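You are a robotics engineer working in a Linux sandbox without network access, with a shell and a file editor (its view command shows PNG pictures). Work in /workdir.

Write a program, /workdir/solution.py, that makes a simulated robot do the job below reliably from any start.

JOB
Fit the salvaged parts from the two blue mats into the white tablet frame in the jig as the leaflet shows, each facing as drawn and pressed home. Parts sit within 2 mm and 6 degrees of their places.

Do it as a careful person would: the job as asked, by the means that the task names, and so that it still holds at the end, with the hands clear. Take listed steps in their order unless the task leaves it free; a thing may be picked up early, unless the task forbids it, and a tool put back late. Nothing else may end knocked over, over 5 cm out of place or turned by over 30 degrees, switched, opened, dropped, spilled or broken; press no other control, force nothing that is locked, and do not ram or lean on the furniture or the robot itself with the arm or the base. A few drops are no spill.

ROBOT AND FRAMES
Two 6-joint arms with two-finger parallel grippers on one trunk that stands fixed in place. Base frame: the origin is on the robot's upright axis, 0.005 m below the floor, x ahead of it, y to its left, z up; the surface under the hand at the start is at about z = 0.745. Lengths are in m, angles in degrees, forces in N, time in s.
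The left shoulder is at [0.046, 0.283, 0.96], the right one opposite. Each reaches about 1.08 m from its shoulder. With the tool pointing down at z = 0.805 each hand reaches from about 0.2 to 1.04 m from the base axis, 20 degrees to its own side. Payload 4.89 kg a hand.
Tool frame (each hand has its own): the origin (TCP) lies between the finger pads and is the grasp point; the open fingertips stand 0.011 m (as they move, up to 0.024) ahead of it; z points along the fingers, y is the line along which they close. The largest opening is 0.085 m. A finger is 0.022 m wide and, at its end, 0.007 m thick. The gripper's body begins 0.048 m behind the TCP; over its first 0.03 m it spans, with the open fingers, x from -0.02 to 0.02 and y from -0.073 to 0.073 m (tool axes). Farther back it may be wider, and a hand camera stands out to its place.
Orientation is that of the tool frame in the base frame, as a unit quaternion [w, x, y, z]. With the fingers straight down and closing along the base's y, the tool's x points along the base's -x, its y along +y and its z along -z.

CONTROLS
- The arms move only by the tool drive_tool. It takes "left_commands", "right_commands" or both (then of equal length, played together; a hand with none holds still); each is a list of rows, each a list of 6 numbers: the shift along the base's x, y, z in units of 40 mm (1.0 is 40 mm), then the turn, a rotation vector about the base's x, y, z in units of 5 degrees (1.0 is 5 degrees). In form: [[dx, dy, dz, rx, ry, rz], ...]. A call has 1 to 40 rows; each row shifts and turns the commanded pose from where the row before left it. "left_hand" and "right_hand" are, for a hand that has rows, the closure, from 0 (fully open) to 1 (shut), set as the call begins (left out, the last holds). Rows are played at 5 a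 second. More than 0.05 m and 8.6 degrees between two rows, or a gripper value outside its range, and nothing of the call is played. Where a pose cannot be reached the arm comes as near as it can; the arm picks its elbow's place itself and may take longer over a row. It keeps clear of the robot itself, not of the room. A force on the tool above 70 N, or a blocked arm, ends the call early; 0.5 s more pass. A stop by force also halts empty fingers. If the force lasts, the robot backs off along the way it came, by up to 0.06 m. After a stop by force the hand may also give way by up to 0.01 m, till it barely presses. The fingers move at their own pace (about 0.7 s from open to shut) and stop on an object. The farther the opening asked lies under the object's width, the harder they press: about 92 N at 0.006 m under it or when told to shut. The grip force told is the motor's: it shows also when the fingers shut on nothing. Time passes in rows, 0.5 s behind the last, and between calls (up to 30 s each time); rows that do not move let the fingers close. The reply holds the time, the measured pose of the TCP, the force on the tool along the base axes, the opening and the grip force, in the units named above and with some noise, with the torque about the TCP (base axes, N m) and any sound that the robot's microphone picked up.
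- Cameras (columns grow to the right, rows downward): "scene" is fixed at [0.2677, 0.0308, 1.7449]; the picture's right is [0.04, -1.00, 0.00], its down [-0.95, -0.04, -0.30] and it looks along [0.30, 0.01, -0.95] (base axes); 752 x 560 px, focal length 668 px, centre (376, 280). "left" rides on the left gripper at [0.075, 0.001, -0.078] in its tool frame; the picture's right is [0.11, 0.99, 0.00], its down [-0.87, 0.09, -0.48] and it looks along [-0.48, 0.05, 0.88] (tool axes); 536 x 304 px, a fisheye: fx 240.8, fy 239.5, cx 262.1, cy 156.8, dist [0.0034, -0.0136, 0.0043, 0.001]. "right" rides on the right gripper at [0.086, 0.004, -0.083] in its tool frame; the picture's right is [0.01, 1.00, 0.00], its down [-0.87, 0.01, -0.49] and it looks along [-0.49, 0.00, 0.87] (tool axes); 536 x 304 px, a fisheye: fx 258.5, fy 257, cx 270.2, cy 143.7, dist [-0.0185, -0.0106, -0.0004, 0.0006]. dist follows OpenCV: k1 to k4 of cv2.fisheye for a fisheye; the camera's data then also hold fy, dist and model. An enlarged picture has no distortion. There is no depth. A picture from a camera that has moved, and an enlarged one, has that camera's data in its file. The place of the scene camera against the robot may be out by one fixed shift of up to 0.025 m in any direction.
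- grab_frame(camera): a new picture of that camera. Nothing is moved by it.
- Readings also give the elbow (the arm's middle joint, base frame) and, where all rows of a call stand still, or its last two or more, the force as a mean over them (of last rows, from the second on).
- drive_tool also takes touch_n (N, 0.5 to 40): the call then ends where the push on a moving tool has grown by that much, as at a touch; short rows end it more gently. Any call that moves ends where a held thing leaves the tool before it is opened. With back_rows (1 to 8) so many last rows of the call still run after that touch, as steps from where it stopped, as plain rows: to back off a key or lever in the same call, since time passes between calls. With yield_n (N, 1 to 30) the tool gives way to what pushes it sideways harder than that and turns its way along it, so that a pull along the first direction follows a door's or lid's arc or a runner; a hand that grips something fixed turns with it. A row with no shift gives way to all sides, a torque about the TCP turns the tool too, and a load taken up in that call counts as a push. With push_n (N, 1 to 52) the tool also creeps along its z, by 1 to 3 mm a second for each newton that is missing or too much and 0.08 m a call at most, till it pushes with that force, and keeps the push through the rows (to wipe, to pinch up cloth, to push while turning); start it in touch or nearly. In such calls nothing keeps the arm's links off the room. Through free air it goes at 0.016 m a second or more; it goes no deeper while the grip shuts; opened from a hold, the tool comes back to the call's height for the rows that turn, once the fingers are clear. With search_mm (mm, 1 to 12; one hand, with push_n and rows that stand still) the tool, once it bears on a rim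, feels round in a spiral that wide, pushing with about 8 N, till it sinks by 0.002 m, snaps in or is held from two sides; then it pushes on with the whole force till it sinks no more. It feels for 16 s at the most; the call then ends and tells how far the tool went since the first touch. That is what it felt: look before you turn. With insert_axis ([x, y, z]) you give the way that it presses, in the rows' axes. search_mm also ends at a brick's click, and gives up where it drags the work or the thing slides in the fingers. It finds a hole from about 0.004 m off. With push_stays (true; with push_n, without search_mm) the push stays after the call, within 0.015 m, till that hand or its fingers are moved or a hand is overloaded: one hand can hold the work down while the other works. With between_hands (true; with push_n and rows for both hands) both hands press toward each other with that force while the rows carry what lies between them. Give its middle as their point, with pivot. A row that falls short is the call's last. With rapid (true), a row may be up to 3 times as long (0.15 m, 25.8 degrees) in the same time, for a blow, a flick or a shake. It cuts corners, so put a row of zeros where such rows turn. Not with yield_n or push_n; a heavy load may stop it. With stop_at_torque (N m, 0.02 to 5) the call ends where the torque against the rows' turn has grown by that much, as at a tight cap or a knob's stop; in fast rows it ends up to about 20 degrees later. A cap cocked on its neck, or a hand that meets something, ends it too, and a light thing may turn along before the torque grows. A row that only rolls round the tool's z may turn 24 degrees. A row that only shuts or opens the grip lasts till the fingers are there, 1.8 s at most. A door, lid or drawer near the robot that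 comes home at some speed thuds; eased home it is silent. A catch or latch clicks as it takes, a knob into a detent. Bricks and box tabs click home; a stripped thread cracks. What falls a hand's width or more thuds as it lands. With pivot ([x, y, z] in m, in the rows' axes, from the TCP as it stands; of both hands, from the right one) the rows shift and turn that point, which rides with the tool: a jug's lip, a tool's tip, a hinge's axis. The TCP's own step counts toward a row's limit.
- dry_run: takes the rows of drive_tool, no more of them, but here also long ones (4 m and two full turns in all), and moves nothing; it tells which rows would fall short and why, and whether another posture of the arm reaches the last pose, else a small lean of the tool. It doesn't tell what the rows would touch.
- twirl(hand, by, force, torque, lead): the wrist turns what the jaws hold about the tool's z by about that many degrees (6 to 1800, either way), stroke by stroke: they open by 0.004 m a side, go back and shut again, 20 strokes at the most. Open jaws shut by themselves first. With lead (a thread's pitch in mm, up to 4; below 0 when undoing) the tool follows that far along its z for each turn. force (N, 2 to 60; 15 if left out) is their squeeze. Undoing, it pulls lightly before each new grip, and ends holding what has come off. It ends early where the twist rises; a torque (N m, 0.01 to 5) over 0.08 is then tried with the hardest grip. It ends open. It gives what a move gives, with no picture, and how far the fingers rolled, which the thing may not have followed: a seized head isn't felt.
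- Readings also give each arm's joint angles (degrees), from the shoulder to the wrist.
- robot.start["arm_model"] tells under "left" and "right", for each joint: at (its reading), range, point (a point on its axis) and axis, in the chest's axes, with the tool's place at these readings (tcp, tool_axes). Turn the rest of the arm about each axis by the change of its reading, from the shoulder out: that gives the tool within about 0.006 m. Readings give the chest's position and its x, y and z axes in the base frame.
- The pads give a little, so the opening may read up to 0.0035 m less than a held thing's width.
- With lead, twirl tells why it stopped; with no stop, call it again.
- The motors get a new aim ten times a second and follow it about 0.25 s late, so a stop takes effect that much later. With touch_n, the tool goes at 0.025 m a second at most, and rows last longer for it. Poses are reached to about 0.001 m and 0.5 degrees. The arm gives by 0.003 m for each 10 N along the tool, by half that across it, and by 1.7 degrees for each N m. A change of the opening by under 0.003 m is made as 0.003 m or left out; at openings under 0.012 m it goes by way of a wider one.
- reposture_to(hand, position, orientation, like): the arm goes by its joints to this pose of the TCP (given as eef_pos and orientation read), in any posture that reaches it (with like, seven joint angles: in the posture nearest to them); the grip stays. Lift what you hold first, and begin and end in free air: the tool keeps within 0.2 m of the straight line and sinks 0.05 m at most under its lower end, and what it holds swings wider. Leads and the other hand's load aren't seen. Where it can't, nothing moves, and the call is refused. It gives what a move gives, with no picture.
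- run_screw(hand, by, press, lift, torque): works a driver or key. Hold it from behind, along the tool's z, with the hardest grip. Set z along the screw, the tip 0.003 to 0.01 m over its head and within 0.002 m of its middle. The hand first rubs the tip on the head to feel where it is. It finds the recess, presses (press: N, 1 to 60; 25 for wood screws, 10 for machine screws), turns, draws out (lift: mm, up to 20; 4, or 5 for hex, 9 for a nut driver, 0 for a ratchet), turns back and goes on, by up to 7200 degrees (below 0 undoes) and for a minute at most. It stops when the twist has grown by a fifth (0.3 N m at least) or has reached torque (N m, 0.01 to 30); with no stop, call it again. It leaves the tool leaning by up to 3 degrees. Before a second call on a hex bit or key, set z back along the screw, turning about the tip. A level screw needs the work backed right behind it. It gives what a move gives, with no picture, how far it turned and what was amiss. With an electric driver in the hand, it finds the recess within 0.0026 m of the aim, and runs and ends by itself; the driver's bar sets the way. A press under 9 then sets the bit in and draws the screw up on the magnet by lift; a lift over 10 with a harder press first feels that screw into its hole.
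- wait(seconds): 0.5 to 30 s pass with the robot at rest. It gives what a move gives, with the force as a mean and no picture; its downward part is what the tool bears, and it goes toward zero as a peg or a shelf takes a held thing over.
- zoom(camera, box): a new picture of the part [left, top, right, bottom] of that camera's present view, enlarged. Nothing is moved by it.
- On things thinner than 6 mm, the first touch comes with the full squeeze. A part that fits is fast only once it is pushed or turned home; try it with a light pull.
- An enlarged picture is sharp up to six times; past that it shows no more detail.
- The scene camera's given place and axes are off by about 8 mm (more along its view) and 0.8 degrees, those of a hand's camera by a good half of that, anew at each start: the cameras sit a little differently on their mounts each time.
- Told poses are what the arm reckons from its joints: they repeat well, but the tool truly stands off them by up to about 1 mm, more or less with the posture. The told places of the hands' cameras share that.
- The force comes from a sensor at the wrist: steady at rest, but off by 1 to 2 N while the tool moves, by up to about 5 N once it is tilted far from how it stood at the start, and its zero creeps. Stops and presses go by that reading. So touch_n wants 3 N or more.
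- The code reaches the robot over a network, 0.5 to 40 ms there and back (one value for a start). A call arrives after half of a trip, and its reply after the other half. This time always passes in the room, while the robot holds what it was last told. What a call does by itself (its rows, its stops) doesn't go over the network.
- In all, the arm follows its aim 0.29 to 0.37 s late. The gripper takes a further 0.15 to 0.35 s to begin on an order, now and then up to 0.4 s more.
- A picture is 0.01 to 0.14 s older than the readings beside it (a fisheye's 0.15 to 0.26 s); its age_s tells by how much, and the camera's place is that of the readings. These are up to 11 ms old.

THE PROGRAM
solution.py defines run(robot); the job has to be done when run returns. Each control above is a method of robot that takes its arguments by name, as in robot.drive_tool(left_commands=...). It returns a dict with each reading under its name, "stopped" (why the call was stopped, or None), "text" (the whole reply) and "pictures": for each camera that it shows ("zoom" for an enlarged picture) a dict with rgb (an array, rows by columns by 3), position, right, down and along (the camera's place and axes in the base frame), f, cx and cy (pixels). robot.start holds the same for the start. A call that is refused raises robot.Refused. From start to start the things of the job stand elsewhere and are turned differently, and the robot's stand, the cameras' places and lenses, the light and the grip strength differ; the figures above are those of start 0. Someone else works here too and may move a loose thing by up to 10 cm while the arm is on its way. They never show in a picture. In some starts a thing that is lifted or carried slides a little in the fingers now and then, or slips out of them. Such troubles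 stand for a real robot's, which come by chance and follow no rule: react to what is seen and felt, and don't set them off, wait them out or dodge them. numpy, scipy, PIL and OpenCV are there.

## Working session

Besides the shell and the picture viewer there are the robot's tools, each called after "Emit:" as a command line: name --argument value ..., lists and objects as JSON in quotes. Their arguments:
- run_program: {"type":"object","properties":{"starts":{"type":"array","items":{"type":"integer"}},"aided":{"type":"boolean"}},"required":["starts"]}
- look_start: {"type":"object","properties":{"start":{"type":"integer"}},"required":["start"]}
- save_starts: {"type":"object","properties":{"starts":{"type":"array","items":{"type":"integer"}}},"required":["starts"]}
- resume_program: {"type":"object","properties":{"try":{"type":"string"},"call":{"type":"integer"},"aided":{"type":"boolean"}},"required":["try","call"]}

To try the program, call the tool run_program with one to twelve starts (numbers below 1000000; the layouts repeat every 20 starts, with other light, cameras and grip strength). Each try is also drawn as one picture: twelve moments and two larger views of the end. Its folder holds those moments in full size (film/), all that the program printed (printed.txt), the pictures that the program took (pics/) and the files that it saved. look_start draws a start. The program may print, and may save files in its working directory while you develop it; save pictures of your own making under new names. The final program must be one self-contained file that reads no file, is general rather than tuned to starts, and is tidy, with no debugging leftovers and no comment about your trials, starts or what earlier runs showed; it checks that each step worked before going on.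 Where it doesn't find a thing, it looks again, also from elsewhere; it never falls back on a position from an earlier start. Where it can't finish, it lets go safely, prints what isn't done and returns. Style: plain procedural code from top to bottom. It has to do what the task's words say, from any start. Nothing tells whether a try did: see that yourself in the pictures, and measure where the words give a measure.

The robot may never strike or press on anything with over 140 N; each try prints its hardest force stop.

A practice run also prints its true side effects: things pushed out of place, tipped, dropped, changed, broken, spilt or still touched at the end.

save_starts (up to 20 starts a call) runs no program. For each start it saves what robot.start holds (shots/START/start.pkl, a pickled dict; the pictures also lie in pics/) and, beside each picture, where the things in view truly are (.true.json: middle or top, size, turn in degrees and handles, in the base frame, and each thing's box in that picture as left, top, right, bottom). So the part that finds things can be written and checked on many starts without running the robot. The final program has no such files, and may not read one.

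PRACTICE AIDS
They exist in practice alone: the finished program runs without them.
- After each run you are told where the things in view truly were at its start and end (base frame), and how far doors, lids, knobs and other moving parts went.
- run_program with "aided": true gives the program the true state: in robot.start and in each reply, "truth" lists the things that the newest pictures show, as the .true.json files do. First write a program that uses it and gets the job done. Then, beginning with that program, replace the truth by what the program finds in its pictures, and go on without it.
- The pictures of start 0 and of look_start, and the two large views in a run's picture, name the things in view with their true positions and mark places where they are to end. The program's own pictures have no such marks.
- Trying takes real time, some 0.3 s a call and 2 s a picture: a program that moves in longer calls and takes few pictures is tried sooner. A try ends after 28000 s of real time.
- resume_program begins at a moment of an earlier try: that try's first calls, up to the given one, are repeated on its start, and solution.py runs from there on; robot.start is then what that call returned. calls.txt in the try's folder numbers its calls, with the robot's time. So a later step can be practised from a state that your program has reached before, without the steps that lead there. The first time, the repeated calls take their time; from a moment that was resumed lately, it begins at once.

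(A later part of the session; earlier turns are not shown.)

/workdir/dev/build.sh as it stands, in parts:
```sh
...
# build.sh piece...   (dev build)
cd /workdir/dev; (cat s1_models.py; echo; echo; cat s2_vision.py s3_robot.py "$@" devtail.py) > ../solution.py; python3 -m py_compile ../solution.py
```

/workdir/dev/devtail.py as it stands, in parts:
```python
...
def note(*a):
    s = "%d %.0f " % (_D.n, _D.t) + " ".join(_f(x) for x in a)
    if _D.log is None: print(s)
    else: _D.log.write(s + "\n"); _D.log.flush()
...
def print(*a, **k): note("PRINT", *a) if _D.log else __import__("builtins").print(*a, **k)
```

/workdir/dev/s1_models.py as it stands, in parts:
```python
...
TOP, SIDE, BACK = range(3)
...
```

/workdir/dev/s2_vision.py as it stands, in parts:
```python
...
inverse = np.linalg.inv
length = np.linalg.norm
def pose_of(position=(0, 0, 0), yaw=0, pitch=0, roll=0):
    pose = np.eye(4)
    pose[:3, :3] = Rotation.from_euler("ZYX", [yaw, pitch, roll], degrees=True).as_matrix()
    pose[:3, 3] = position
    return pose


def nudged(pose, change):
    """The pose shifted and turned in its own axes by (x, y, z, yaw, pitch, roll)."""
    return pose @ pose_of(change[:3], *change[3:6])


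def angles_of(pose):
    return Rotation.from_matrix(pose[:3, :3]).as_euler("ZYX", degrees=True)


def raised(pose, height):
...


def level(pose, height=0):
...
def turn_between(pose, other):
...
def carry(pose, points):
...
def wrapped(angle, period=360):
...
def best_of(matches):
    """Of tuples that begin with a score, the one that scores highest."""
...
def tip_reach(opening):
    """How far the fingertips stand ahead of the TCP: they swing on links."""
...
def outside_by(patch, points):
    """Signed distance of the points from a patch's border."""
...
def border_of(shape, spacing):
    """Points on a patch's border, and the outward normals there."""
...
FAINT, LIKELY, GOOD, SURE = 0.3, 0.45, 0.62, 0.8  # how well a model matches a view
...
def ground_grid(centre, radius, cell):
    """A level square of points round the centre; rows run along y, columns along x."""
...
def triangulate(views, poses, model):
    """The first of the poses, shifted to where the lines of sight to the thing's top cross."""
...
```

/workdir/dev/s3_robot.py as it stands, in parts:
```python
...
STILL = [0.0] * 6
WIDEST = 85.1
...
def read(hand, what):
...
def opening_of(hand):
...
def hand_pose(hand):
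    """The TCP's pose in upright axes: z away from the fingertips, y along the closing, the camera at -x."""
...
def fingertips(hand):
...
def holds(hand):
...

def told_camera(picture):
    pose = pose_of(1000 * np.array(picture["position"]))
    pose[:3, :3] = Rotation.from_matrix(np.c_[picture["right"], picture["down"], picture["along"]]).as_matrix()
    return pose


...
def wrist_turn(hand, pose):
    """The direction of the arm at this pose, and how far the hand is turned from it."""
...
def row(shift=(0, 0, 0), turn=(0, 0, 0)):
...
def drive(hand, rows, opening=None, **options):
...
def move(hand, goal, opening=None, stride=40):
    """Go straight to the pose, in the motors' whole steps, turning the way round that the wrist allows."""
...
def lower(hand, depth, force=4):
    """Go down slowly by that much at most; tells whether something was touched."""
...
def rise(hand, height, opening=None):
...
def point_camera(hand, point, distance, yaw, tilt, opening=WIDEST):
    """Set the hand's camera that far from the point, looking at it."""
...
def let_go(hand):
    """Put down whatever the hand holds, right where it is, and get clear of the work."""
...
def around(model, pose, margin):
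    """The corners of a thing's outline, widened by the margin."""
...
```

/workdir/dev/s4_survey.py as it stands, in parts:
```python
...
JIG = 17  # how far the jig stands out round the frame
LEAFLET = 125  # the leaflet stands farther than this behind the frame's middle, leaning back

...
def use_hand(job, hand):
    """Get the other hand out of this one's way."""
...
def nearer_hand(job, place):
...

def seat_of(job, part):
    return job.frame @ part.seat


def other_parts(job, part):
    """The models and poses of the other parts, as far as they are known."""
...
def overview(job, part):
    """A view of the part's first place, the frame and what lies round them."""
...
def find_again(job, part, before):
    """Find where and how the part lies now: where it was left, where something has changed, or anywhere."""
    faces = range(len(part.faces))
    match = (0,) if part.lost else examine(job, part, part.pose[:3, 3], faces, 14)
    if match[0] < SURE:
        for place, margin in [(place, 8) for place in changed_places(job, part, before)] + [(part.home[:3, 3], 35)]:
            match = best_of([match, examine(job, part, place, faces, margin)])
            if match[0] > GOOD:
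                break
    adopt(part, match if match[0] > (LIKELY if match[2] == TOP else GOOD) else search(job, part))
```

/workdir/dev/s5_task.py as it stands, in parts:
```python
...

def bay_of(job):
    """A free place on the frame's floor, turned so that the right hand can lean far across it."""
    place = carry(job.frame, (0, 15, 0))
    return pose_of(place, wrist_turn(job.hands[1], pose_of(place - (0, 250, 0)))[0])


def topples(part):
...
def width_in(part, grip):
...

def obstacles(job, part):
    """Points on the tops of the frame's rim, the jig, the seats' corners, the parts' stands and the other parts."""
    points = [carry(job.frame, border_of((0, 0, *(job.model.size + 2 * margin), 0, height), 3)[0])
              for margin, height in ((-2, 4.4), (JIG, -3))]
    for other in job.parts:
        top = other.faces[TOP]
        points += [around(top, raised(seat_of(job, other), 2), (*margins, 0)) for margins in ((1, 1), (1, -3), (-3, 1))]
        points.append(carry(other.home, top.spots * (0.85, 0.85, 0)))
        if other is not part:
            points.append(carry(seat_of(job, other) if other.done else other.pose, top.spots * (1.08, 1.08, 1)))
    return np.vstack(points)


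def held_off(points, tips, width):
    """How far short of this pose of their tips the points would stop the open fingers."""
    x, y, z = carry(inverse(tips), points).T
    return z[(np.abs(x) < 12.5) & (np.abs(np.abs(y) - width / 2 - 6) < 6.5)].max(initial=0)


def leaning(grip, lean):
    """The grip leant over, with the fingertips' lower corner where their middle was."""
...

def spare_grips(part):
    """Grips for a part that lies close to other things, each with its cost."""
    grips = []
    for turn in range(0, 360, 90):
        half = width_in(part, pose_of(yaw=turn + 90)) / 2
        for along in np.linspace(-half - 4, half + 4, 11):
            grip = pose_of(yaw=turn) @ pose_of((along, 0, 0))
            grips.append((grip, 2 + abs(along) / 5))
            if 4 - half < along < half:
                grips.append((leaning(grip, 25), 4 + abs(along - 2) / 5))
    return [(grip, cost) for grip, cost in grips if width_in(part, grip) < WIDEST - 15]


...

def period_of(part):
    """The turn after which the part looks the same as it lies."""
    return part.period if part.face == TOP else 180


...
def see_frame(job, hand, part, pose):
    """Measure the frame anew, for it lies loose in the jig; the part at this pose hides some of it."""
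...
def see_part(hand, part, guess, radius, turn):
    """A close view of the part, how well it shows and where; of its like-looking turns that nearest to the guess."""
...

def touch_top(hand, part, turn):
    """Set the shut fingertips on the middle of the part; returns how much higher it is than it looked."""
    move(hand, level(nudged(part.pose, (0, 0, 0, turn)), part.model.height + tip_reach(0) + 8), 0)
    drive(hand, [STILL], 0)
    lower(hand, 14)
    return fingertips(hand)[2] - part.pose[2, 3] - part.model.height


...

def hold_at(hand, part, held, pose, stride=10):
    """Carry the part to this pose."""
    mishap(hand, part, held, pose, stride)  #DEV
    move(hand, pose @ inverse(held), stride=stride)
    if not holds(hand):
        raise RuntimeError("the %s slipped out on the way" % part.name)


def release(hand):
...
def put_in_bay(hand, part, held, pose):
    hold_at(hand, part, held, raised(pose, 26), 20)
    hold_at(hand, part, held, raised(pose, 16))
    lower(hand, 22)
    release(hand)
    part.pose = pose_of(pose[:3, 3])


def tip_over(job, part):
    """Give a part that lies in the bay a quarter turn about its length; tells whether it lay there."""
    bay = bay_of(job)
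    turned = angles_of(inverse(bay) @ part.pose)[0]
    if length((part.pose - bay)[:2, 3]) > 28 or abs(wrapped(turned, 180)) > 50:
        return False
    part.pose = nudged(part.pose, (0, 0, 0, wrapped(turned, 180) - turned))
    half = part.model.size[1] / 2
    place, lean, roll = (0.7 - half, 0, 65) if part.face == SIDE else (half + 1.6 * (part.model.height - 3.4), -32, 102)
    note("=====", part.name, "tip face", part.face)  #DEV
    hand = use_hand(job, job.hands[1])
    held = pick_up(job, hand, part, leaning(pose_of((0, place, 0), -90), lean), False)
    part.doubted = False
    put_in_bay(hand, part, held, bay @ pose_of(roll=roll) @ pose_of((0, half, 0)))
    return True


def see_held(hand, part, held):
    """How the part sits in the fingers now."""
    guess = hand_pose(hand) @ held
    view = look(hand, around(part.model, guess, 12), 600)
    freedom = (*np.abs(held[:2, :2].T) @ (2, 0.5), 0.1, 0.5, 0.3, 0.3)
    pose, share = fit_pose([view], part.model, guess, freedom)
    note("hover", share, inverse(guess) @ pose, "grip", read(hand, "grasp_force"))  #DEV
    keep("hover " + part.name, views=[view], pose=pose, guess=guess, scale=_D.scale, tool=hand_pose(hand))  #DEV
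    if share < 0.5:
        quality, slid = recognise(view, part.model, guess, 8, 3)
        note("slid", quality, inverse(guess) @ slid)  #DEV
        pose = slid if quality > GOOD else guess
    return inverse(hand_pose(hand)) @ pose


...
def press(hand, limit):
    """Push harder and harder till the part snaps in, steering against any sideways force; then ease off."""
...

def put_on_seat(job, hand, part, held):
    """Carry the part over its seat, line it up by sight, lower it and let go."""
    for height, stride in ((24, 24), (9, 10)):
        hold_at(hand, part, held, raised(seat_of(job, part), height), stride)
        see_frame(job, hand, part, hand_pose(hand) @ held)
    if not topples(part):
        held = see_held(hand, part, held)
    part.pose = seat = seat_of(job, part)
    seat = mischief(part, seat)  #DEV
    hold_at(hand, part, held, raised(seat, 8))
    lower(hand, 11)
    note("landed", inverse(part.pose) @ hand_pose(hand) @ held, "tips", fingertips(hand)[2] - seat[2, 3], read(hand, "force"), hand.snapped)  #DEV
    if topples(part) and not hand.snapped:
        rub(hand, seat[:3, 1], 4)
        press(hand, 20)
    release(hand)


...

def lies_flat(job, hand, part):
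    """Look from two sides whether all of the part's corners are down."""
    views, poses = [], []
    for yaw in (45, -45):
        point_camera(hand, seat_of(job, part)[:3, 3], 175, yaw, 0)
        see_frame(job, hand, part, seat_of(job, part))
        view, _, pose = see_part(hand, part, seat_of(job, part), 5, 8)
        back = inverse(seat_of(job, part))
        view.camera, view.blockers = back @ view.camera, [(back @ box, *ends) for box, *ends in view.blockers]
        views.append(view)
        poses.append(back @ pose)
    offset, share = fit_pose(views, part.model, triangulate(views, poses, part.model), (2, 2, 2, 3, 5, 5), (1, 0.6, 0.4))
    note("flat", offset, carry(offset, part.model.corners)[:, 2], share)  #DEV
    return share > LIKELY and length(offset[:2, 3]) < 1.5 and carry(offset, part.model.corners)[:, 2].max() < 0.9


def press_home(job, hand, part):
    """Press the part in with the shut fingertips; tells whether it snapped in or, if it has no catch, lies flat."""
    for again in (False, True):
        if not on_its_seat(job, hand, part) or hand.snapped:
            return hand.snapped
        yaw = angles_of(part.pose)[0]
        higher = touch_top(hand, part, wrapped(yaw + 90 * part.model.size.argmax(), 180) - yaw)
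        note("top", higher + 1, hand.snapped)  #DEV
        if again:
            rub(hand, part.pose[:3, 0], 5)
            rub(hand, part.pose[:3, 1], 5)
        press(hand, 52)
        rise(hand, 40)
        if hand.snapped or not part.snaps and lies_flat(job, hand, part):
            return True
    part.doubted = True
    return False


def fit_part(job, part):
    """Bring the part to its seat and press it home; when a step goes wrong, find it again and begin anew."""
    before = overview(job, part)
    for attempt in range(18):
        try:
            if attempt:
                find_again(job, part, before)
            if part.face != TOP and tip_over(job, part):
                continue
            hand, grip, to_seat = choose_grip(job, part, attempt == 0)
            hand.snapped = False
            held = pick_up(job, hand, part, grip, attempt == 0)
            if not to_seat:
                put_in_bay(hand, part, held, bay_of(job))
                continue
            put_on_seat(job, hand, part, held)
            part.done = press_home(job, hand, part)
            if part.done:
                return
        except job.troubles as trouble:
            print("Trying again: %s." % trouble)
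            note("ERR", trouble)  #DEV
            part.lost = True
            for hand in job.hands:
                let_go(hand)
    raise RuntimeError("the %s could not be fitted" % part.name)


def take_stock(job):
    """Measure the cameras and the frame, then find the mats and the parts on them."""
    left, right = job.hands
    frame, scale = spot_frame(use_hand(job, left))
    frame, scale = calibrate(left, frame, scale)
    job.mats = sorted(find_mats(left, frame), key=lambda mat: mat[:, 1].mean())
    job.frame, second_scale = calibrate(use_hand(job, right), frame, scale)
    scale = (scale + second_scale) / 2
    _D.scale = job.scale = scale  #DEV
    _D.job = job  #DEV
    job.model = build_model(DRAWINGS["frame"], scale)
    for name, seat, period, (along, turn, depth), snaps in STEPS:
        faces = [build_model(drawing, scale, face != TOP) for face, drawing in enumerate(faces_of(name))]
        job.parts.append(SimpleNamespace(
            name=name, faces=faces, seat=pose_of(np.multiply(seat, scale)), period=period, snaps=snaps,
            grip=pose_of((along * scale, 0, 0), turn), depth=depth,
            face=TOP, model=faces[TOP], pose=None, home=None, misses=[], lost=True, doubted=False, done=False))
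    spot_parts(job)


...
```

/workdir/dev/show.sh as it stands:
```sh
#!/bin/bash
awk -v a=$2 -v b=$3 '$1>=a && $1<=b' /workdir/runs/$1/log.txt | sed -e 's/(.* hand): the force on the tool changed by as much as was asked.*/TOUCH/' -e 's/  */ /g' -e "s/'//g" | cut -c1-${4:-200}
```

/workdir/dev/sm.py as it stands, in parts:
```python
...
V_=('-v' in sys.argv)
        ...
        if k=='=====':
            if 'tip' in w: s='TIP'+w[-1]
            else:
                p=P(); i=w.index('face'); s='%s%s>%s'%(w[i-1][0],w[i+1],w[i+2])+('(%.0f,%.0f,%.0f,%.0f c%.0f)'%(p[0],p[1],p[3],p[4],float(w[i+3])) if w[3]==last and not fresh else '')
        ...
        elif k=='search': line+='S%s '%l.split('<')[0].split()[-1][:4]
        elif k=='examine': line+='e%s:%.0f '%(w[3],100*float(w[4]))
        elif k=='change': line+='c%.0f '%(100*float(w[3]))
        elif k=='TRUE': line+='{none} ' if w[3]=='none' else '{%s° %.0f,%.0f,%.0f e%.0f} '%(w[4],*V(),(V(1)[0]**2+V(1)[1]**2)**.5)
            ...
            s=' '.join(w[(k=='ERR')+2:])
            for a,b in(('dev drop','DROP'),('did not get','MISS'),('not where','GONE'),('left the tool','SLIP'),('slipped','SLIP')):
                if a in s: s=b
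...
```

```bash
cd /workdir/dev; python3 - <<'E'
p='s4_survey.py'; s=open(p).read()
s=s.replace("match = (0,) if part.lost else","match = (0, part.pose, TOP) if part.lost else")
s=s.replace('''LEAFLET = 125''','''STAND = 8  # how high the parts' stands are over the mats
LEAFLET = 125''')
open(p,'w').write(s)

p='s3_robot.py'; s=open(p).read()
s=s.replace('''def told_camera(picture):''','''def load_on(hand):
    return np.array(hand.reply.get(hand.name + "_mean force", read(hand, "force")))


def told_camera(picture):''')
open(p,'w').write(s)

p='s5_task.py'; s=open(p).read()
def swap(a,b,new):
    global s
    i=s.index(a); j=s.index(b,i); s=s[:i]+new+s[j:]
swap('def seat_of(job, part):','def bay_of','')
swap('def obstacles(job, part):','def held_off','''def foot_of(part):
    """The height of the part's lowest corner."""
    return carry(part.pose, part.model.corners)[:, 2].min()


def obstacles(job, part):
    """Points on the ground round the part and on all that stands out: the rim, the jig, the mats' edges,
    the seats' corners, the parts' stands and the other parts."""
    points = [ground_grid((*part.pose[:2, 3], foot_of(part)), 75, 3).reshape(-1, 3)]
    points += [carry(job.frame, border_of((0, 0, *(job.model.size + 2 * margin), 0, height), 3)[0])
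               for margin, height in ((-2, 4.4), (JIG / 2, -3), (JIG, -3))]
    points += [np.linspace(mat, np.roll(mat, 1, axis=0), 80).reshape(-1, 3) + (0, 0, part.home[2, 3] - STAND - mat[0, 2])
               for mat in job.mats]
    for other in job.parts:
        top, corners = other.faces[TOP], raised(seat_of(job, other), 2 if other.seat[2, 3] < 1 else 0.6)
        points += [around(top, corners, (*margins, 0)) for margins in ((1, 1), (1, -3), (-3, 1))]
        points.append(carry(other.home, top.spots[::5] * (0.85, 0.85, 0)))
    return np.vstack(points + [carry(pose, model.spots * (1.08, 1.08, 1)) for model, pose in other_parts(job, part)])


''')
swap('def spare_grips(part):','def period_of','''def bite_of(part, grip):
    """How far the pads reach down the part's sides, where it is widest; 0 if they hardly meet it."""
    outline, width = part.model.points[part.model.drops < 0] + (0, 0, part.model.height), width_in(part, grip)
    x, y, z = carry(inverse(grip), outline).T
    met = z[(np.abs(x) < 11) & (y > width / 2 - 0.3) & (z > 0)]
    return min(met.max(), part.model.height) if len(met) * part.model.spacing > 2 and width < WIDEST - 15 else 0


def spare_grips(part):
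    """Grips for a part that lies close to other things, each with its cost."""
    grips = []
    for turn in range(0, 360, 90):
        half = width_in(part, pose_of(yaw=turn + 90)) / 2
        for along in np.linspace(-half - 7, half + 7, 15):
            grip = pose_of(yaw=turn) @ pose_of((along, 0, 0))
            overhang = max(abs(along) - half - 2, 0) / 2
            grips += [(grip, 2 + abs(along) / 5 + overhang), (leaning(grip, 25), 4 + abs(along - 2) / 5)]
    return grips


def reach_cost(job, hand, poses):
    """Prefer a short reach and an upright hand, clear of the leaflet and with the camera on the near side."""
    reach = max(length(tips[:2, 3] - hand.axis) for tips in poses)
    cost = reach / 100 + 1000 * (reach > 880)
    for tips in poses:
        _, pitch, roll = angles_of(tips)
        x, y, z = (carry(tips, [(-70, 0, 105), (0, 0, 230)]) - job.frame[:3, 3]).T
        cost += np.max((x + 40 - LEAFLET - z / 3) * (np.abs(y) < 280), initial=0) / 5
        cost += 2 * max(0, -tips[0, 0]) + abs(roll) / 8 + abs(pitch) / 25
        cost += 1000 * (abs(wrist_turn(hand, tips)[1]) > 168 or abs(roll) > 30 or not -32 < pitch < 50)
    return cost


def choose_grip(job, part, first_try):
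    """The hand, the fingertips' pose on the part, and whether that takes it to its seat or only to the bay.

    Returns None if no grip has a fair chance.
    """
    points, options = obstacles(job, part), []
    grips = [(nudged(part.grip, (0, 0, 0, flip)), 0) for flip in (0, 180)] + ([] if first_try else spare_grips(part))
    targets = [(True, seat_of(job, part), 0)] if part.face == TOP else []
    if len(part.faces) > 1 and not first_try:
        targets.append((False, bay_of(job), 5))
    for same, (grip, cost) in itertools.product(range(0, 360, period_of(part)), grips):
        pose, width, bite = nudged(part.pose, (0, 0, 0, same)), width_in(part, grip), bite_of(part, grip)
        start = pose @ grip
        high = 0 if first_try else held_off(points, start, width)
        if bite - high < 0.5:
            continue
        risk = 6 * max(min(3.5, part.model.height) + high - bite, 0) + high
        risk += sum(abs(miss[:3, 1] @ start[:3, 1]) * 100 / (10 + length((miss - start)[:2, 3])) for miss in part.misses)
        for hand, (to_seat, target, detour) in itertools.product(job.hands, targets):
            drop = max(held_off(points, target @ grip, width) - high, 0) if cost else 0
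            total = cost + risk + detour + 3 * drop + reach_cost(job, hand, [start, target @ grip])
            options.append((-total, hand, pose, grip, to_seat))
    if not options or best_of(options)[0] < -1000:
        return None
    total, hand, part.pose, grip, to_seat = best_of(options)
    note("=====", part.name, hand.name, "face", part.face, "seat" if to_seat else "bay", -total, grip)  #DEV
    return use_hand(job, hand), grip, to_seat


''')
swap('    return part.period if part.face == TOP else 180','\n\n\n# ----','    return {TOP: part.period, SIDE: 180, BACK: min(part.period, 180)}[part.face]')
swap('def touch_top(hand, part, turn):','def hold_at','''def touch_top(hand, part, yaw, above=8):
    """Set the shut fingertips on the middle of the part; returns how much higher it is than it looked."""
    top = carry(part.pose, (0, 0, part.model.height))
    move(hand, pose_of(top + (0, 0, tip_reach(0) + above), yaw), 0)
    drive(hand, [STILL], 0)
    lower(hand, above + 6)
    return fingertips(hand)[2] - top[2]


def measure_part(hand, part, grip, radius):
    """Find just where the level part lies, from above and from the side."""
    guess, yaw = level(part.pose), angles_of(part.pose @ grip)[0]
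    point_camera(hand, guess[:3, 3], 175, yaw, 20)
    above, quality, pose = see_part(hand, part, guess, radius, 180 if part.face == TOP else 10)
    if quality < LIKELY or length(turn_between(guess, pose)) > 20:
        raise RuntimeError("the %s is not where it was" % part.name)
    move(hand, pose_of(pose[:3, 3] + (0, 0, 36 + part.model.height), yaw))
    aside, quality, second = see_part(hand, part, level(pose), 7, 4)
    if quality > LIKELY and part.face != SIDE:
        pose = triangulate([above, aside], [pose, second], part.model)
    part.pose = level(pose)
    note("seen", part.pose, "moved", inverse(guess) @ part.pose)  #DEV


def close_on(hand, width):
    """Shut the fingers on a thing of that width, gently if that is firm enough; tells whether they have it."""
    drive(hand, [STILL], width - (3 if width > 12 else 1.7))
    if read(hand, "grasp_force") < 8:
        drive(hand, [STILL], width - 7)
    return holds(hand) and abs(opening_of(hand) - width) < 2.3


def pick_up(job, hand, part, grip, higher=0):
    """Grip the part, which felt so much higher than it looked, by its edges and lift it; returns its pose in the hand."""
    width = width_in(part, grip)
    to_ground = abs(angles_of(grip)[1]) > 1 or part.face == SIDE
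    height = -4 if to_ground else higher + part.model.height - part.depth - 0.7 * len(part.misses)
    goal = nudged(part.pose, (0, 0, height)) @ nudged(grip, (0, 0, tip_reach(width)))
    clear = job.frame[2, 3] + 16 - foot_of(part)
    above = raised(goal, max(clear - 4, 18, part.model.height + 8) - height)
    part.misses.append(part.pose @ grip)
    move(hand, above, width + 7)
    drive(hand, [STILL], width + 7)
    if length((hand_pose(hand) - above)[:3, 3]) > 4 or length(turn_between(hand_pose(hand), above)) > 4:
        raise RuntimeError("the %s arm does not reach the %s that way" % (hand.name, part.name))
    free = load_on(hand)
    lower(hand, hand_pose(hand)[2, 3] - goal[2, 3])
    held = inverse(grip)
    held[:3, 3] = carry(inverse(hand_pose(hand)), raised(part.pose, higher / 2)[:3, 3]) * (1, 0, 1)
    caught = close_on(hand, width) and not hand.snapped
    note("grip", opening_of(hand) - width, read(hand, "grasp_force"), "depth", higher + part.model.height - carry(inverse(part.pose), fingertips(hand))[2], read(hand, "force"), held)  #DEV
    if caught:
        drive(hand, [row((0, 0, 2))] * 4 + [STILL] * 3)
        note("load", load_on(hand) - free)  #DEV
    if not caught or not holds(hand):
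        raise RuntimeError("the fingers did not get the %s" % part.name)
    if (load_on(hand) - free)[2] < -1.8 or length(load_on(hand) - free) > 3.5:
        raise RuntimeError("the %s does not come free" % part.name)
    part.misses, part.lost = [], True
    rise(hand, max(clear, 8))
    return held


def slide_clear(job, part):
    """Drag a part that is hard to grip towards open ground, with the shut fingertips."""
    points = obstacles(job, part)
    points = points[points[:, 2] > min(foot_of(part) + 1.5, job.frame[2, 3] + 3)]
    steps = [carry(pose_of(yaw=yaw), (22, 0, 0)) for yaw in range(0, 360, 20)]
    rooms = [sum(outside_by((0, 0, *part.model.size, 0), carry(inverse(part.pose), points - share * step)).min()
                 for share in (0.3, 1)) for step in steps]
    step = steps[np.argmax(rooms)]
    note("=====", part.name, "slide", np.rint(step))  #DEV
    hand, part.misses = nearer_hand(job, part.pose[:3, 3]), []
    touch_top(hand, part, 0, 22)
    drive(hand, [STILL] * 2 + [row(step / 12)] * 12, push_n=4)
    rise(hand, 30)
    part.pose = pose_of(step / 2) @ part.pose


''')
swap('    part.pose = pose_of(pose[:3, 3])\n','def see_held','''    part.pose, part.lost = pose_of(pose[:3, 3]), False


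def lies_in_bay(job, part):
    offset = inverse(bay_of(job)) @ part.pose
    return length(offset[:2, 3]) < 28 and offset[2, 2] > 0.98 and abs(wrapped(angles_of(offset)[0], period_of(part))) < 50


def tip_over(job, part):
    """Give a part that lies in the bay a quarter turn about its length."""
    bay, half = bay_of(job), part.model.size[1] / 2
    turned = angles_of(inverse(bay) @ part.pose)[0]
    part.pose = nudged(part.pose, (0, 0, 0, wrapped(turned, period_of(part)) - turned))
    place, lean, roll = (0.7 - half, 0, 65) if part.face == SIDE else (half + 1.6 * (part.model.height - 3.4), -32, 102)
    note("=====", part.name, "tip face", part.face)  #DEV
    hand, grip = use_hand(job, job.hands[1]), leaning(pose_of((0, place, 0), -90), lean)
    measure_part(hand, part, grip, 4)
    held = pick_up(job, hand, part, grip)
    part.doubted = False
    put_in_bay(hand, part, held, bay @ pose_of(roll=roll) @ pose_of((0, half, 0)))


''')
swap('def put_on_seat(job, hand, part, held):','    for height, stride in','''def put_on_seat(job, hand, part, held, first_try):
    """Carry the part over its seat, line it up by sight, lower it and let go.

    A part that would topple is pressed in while it is held.
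    """
''')
s=s.replace('''    part.pose = seat = seat_of(job, part)
    seat = mischief''','''    seat = seat_of(job, part)
    seat = mischief''')
s=s.replace('''    lower(hand, 11)
    note("landed"''','''    lower(hand, 11)
    part.pose, part.lost = seat, False
    note("landed"''')
swap('        press(hand, 20)\n','def lies_flat','''        press(hand, 26)
        if not hand.snapped and not first_try:
            rise(hand, 20)
            part.doubted = True
            put_in_bay(hand, part, held, pose_of(bay_of(job)[:3, 3], angles_of(seat)[0]))
            raise RuntimeError("the %s does not snap in this way up" % part.name)
    release(hand)


def on_its_seat(job, hand, part):
    """Look from above whether the part lies between its seat's corners."""
    for yaw, tilt in ((0, 20), (40, 8)):
        point_camera(hand, seat_of(job, part)[:3, 3], 175, yaw, tilt)
        see_frame(job, hand, part, seat_of(job, part))
        seat = raised(seat_of(job, part), 1)
        view, quality, pose = see_part(hand, part, seat, 10, 180)
        if quality > LIKELY:
            ray = (pose - view.camera)[:3, 3]
            part.pose = pose_of(ray * (seat - pose)[2, 3] / ray[2]) @ pose
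            offset = inverse(seat) @ part.pose
            note("released", offset)  #DEV
            return np.abs(offset[:2, 3]).max() < 1.2 and abs(angles_of(offset)[0]) < 5
    return False


''')
s=s.replace('''        yaw = angles_of(part.pose)[0]
        higher = touch_top(hand, part, wrapped(yaw + 90 * part.model.size.argmax(), 180) - yaw)
        note("top", higher + 1, hand.snapped)  #DEV
''','''        touch_top(hand, part, wrapped(angles_of(part.pose)[0] + 90 * part.model.size.argmax(), 180))
        note("top", fingertips(hand)[2] - seat_of(job, part)[2, 3] - part.model.height, hand.snapped)  #DEV
''')
s=s.replace('''    part.doubted = True
    return False


def fit_part''','''    return False


def fit_part''')
swap('def fit_part(job, part):','def take_stock','''def take_step(job, part, first_try):
    """Fit the part, or else lay it so that it can be fitted next; tells whether it is home."""
    if part.face != TOP and lies_in_bay(job, part) and len(part.misses) < 2:
        tip_over(job, part)
        return False
    choice = choose_grip(job, part, first_try) if len(part.misses) < 3 else None
    if choice is None:
        slide_clear(job, part)
        return False
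    (hand, grip, to_seat), higher = choice, 0
    if first_try:
        measure_part(hand, part, grip, 14)
        if not topples(part):
            higher = touch_top(hand, part, angles_of(part.pose @ grip)[0])
            note("touched", higher)  #DEV
            rise(hand, 10)
    held = pick_up(job, hand, part, grip, higher)
    if not to_seat:
        put_in_bay(hand, part, held, bay_of(job))
        return False
    put_on_seat(job, hand, part, held, first_try)
    return press_home(job, hand, part)


def fit_part(job, part):
    """Bring the part to its seat and press it home; when a step goes wrong, find it again and go on from there."""
    before = overview(job, part)
    for hand in job.hands:
        hand.snapped = False
    for attempt in range(24):
        try:
            if attempt:
                find_again(job, part, before)
            part.done = take_step(job, part, attempt == 0)
        except job.troubles as trouble:
            print("Trying again: %s." % trouble)
            note("ERR", trouble)  #DEV
            for hand in job.hands:
                let_go(hand)
            part.done = any(hand.snapped for hand in job.hands)
        if part.done:
            return
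    raise RuntimeError("the %s could not be fitted" % part.name)


''')
open(p,'w').write(s)

p='sm.py'; s=open(p).read()
s=s.replace("if 'tip' in w: s='TIP'+w[-1]","if 'tip' in w: s='TIP'+w[-1]\n            elif 'slide' in w: s='SLIDE'")
s=s.replace("elif k=='examine': line+='e%s:%.0f '%(w[3],100*float(w[4]))","elif k=='examine': line+='e%s:%.0f '%(w[3],100*float(w[4])) if V_ else {'0':'e','-':'x'}.get(w[3],'')")
s=s.replace("elif k=='change': line+=","elif k=='change' and V_: line+=")
s=s.replace("('slipped','SLIP')","('slipped','SLIP'),('come free','STUCK'),('this way up','NOSNAP'),('not reach','REACH')")
open(p,'w').write(s)
E
./build.sh s4_survey.py s5_task.py x8.py; ./show.sh 023_start138 296 310 150
```

```text
296 503 . r 3 {right_hand: 1.0} [ 673.2 -254.6 794.8] [-0.3 -0.1 -0.3] w 0.0 g 52 
297 504 . r 1 {right_hand: 1.0} [ 673.2 -254.6 794.8] [-0.3 0. -0.4] w 0.0 g 52 
298 507 . r 14 {touch_n: 4} [ 673.4 -254.7 786.1] [-0.7 0.1 0.5] w 0.0 g 53 stopped in row 12 TOUCH
298 507 touched -0.892
299 508 . r 1 [ 673.4 -254.7 795.9] [-0.8 -0.3 0.3] w 0.0 g 53 
300 509 . r 3 {right_hand: 0.65} [ 673.1 -254.1 802.4] [-0.3 0.1 -0.5] w 30.0 g 0 
301 510 . r 1 {right_hand: 0.65} [ 673.1 -254.1 802.3] [-0.2 0.2 -0.3] w 30.0 g 0 
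302 514 . r 20 {touch_n: 4} [ 673.4 -254. 782.4] [-0.1 -0.3 0.5] w 30.0 g 0 
303 516 . r 1 {right_hand: 0.77} [ 673.4 -254. 782.6] [-0.3 -0.6 1.1] w 18.6 g 0 
303 516 grip -3.811 0.0 depth 3.721 [-0.3 -0.6 1.1] <0.32 -0.00 -22.90 | 0.00 0.00 0.00>
303 516 ERR Traceback (most recent call last):
304 517 . l 1 [400.3 503.9 946.5] [-0.6 -0.4 0.8] w 85.1 g 0 
305 518 . r 3 [ 673. -254.2 838.8] [-0.1 -0.2 0. ] w 18.6 g 0 
306 521 . r 11 {right_hand: 0.0} [ 553.5 -59.3 1096.4] [-0.1 -0.4 1. ] w 85.1 g 0 
308 521 ===== buzzer motor right face 0 seat 7.094 <0.00 0.00 0.00 | 0.00 0.00 0.00>
309 524 . r 10 {right_hand: 0.0} [ 512. -183.2 825.7] [-0.3 0.8 1.7] w 85.1 g 0 
310 524 see 0.915 <0.85 0.29 0.23 | 179.73 -0.17 0.14>
```

```bash
cd /workdir; ls; ls dev; wc -l dev/s*.py dev/devtail.py dev/x8.py; cat dev/build.sh
```

```text
__pycache__
dev
pics
runs
shots
solution.py
start0
L5.pkl
PP.pkl
PW.pkl
a.py
base.py
build.sh
devtail.py
e1.py
e2.py
e3.py
e4.py
fit2.py
fitframe.py
frame0.pkl
geo.py
off.py
old
old2
parts1.py
parts2.py
q.py
s1_models.py
s2_vision.py
s3_robot.py
s4_survey.py
s5_task.py
seats.py
show.sh
sm.py
sm7.py
t1.py
t10.py
t11.py
t12.py
t13.py
t14.py
t2.py
t3.py
t4.py
t5.py
t6.py
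t7.py
t8.py
t9.py
tr.py
viz.py
x1.py
x2.py
x3.py
x4.py
x5.py
x6.py
x7.py
x8.py
x9.py
   94 dev/s1_models.py
  355 dev/s2_vision.py
  158 dev/s3_robot.py
  246 dev/s4_survey.py
  484 dev/s5_task.py
   24 dev/seats.py
   48 dev/sm.py
   13 dev/sm7.py
   58 dev/devtail.py
   33 dev/x8.py
 1513 total
#!/bin/bash
# build.sh piece...   (dev build)
cd /workdir/dev; (cat s1_models.py; echo; echo; cat s2_vision.py s3_robot.py "$@" devtail.py) > ../solution.py; python3 -m py_compile ../solution.py
```

```bash
cd /workdir/dev; cat s1*.py
```

```text
"""Fit the salvaged parts from the two blue mats into the tablet frame, in the leaflet's order.

Lengths are in mm and angles in degrees. A pose is a 4 x 4 matrix into the base frame.
"""
import itertools
from types import SimpleNamespace

import cv2
import numpy as np
from scipy.optimize import least_squares
from scipy.spatial.transform import Rotation

# ---------------------------------------------------------------- what the things look like

WHITE, BEIGE, STEEL, SILVER = (200, 200, 196), (165, 163, 142), (128, 130, 134), (175, 175, 170)
GREY, DARK, BLACK = (125, 122, 120), (62, 62, 64), (45, 45, 47)
GOLD, BRASS, YELLOW, ORANGE = (195, 155, 70), (130, 105, 52), (205, 155, 45), (175, 98, 58)
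RED, GREEN, TEAL, NAVY, LENS = (115, 40, 38), (55, 110, 62), (45, 105, 112), (45, 72, 100), (25, 30, 65)
CREAM, IVORY, GILT = (185, 183, 162), (175, 173, 165), (190, 150, 70)
SHINY = (SILVER, GILT)


def mirrored(x, y, dx, dy, *rest):
    """The same patch at x +- dx and y +- dy."""
    return [(x + a, y + b, *rest) for a in {-dx, dx} for b in {-dy, dy}]


# A drawing lists patches (x, y, width, length, corner radius, height, colour) in painting order,
# the outline first, facing as in the leaflet's view from above. The true size is measured.
DRAWINGS = {
    "frame": [
        (0, 0, 246, 168, 10, 0, WHITE), (-0.6, 19.08, 160.9, 113.9, 1, 0, STEEL),
        *[(x, y, 48.1, 8.15, 0, 0, CREAM) for x in (-41, 41) for y in (-12, 20, 52)],
        (-13, -57, 120, 28, 7, 0, BEIGE), (82, -57, 40, 20, 6, 0, BEIGE),
        (-102, -16, 20, 40, 6, 0, BEIGE), (104, -8, 20, 40, 6, 0, BEIGE),
        (-103, -61, 16, 9.6, 4, 0, BEIGE), (-93, 30, 12, 24, 4.5, 0, BEIGE),
        (-99, 66, 11, 11, 4, 0, BEIGE), (96, 68, 26, 10, 4, 0, BEIGE), (104, 38, 13, 13, 4.5, 0, BEIGE),
        (88.86, -35.9, 7.65, 7.65, 1, 0, DARK), (-114.56, 17.93, 2.6, 11.95, 0, 0, DARK),
        (-112.04, -43.9, 5.65, 3.68, 0, 0, DARK)],
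    "main board": [
        (0, 0, 120, 28, 1, 1.6, GREEN), (33.25, 2.6, 11.8, 5.7, 0, 2.4, SILVER),
        (27, -5.5, 12.2, 5.7, 0, 2.4, SILVER), (39.1, -6.6, 5, 4.3, 0, 2.4, SILVER),
        *mirrored(-38, 0, 11.9, 7.9, 5.4, 5.4, 0, 3.8, WHITE),
        *mirrored(0, 0, 7.9, 7.9, 5.4, 5.4, 0, 3.8, WHITE),
        *mirrored(51, 0, 3.7, 5.7, 3.8, 3.8, 0, 3.8, WHITE),
        (-38, 0, 26.8, 18.8, 0, 2.8, GOLD), (-38, 0, 25.2, 17.2, 0, 2.8, DARK),
        (0, 0, 18.8, 18.8, 0, 2.8, GOLD), (0, 0, 17.2, 17.2, 0, 2.8, DARK), (51, 0, 8, 12, 0, 2.8, WHITE)],
    "charging board": [
        (0, 0, 40, 20, 1, 1.6, TEAL),
        *[(x, y, size, size, size / 2, 1.6, colour) for size, colour in ((3.6, GOLD), (1.7, BLACK))
          for x, y in ((12.4, 7.3), (-12.4, 7.3), (-12.4, -7.3))],
        (-0.8, -3.1, 10.2, 4.9, 0, 2.5, DARK), (8.5, -6.6, 8.4, 6.6, 1, 2.5, SILVER), (-12, 0, 8, 12, 0, 2.8, WHITE)],
    "long shield can": [(0, 0, 26, 18, 1, 2.6, SILVER)],
    "square shield can": [(0, 0, 18, 18, 1, 2.6, SILVER)],
    "flex link": [
        (0, 0, 40, 9, 0, 2.4, ORANGE), *mirrored(0, 0, 16, 0, 8, 12, 0, 2.9, ORANGE),
        *mirrored(0, 0, 16, 0, 6.1, 10.1, 0, 3, SILVER)],
    "headphone jack": [
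        (0, 0, 16, 9.5, 0.5, 5.25, IVORY), (-6.4, 0, 2.8, 8.4, 0, 5.3, BLACK),
        *[(x, 0, 1.5, 8, 0, 5.3, GILT) for x in (-2, 2, 5.5)]],
    "side key": [(0, 0, 4.2, 21, 1.2, 5.4, GREY)],
    "camera module": [(0, 0, 10.6, 10.6, 0.3, 4.9, SILVER), (0, 0, 8.8, 8.8, 4.4, 6, BLACK),
                      (0, 0, 4.4, 4.4, 2.2, 6.2, LENS)],
    "aerial block": [
        (0, 0, 12, 24, 1, 3.6, BRASS), (-3.5, 0.5, 2.1, 20, 0, 3.6, GILT), (0, 0, 2.1, 21, 0, 3.6, GILT),
        (3.5, -0.5, 2.1, 20, 0, 3.6, GILT), (-1.75, 9.5, 5.6, 2, 0, 3.6, GILT), (1.75, -9.5, 5.6, 2, 0, 3.6, GILT)],
    "buzzer motor": [(0, 0, 13, 13, 1.5, 3.6, RED), (0, 0, 10, 10, 5, 5.25, SILVER)],
    "narrow board": [
        (0, 0, 26, 10, 1, 1.5, NAVY), (-2.7, -1.2, 9.6, 4.4, 0, 2.4, SILVER),
        (-3.65, 3, 1.4, 2.3, 0, 1.9, GOLD), (8, 0, 6, 6, 0, 2.65, WHITE)],
    "speaker": [
        (0, 0, 20, 40, 2, 5, BLACK), *mirrored(0, 0, 4, 16, 3.1, 3.1, 0, 5, GOLD),
        (0, 0, 13.1, 24, 4, 5, GREY), (0, 0, 10.6, 21.1, 3, 5, DARK)],
    "battery": [
        (0, 0, 56, 100, 2, 4, WHITE), (0, 5, 46, 70, 1, 4, DARK), (0, -45, 56, 10, 0, 4, YELLOW),
        *mirrored(0, -45.5, 12, 0, 6, 5, 0, 4, (225, 195, 110))],
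}

TOP, SIDE, BACK = range(3)


def faces_of(name):
    """Drawings of a part with its top up, on its side and on its back; the long parts do not tumble."""
    drawing = DRAWINGS[name]
    _, _, width, depth, _, body, colour = drawing[0]
    short, long = sorted((width, depth))
    height = max(patch[5] for patch in drawing)
    if long > 60:
        return [drawing]
    if name == "flex link":
        return [drawing, mirrored(0, 0, 16, 0, 8, 3, 0, 12, ORANGE), drawing[:3]]
    if name.endswith("board"):
        body, colour = 2.4, BLACK
    return [drawing, [(0, 0, long, body, 0, short, colour)], [(0, 0, long, short, 1, height, colour)]]
```

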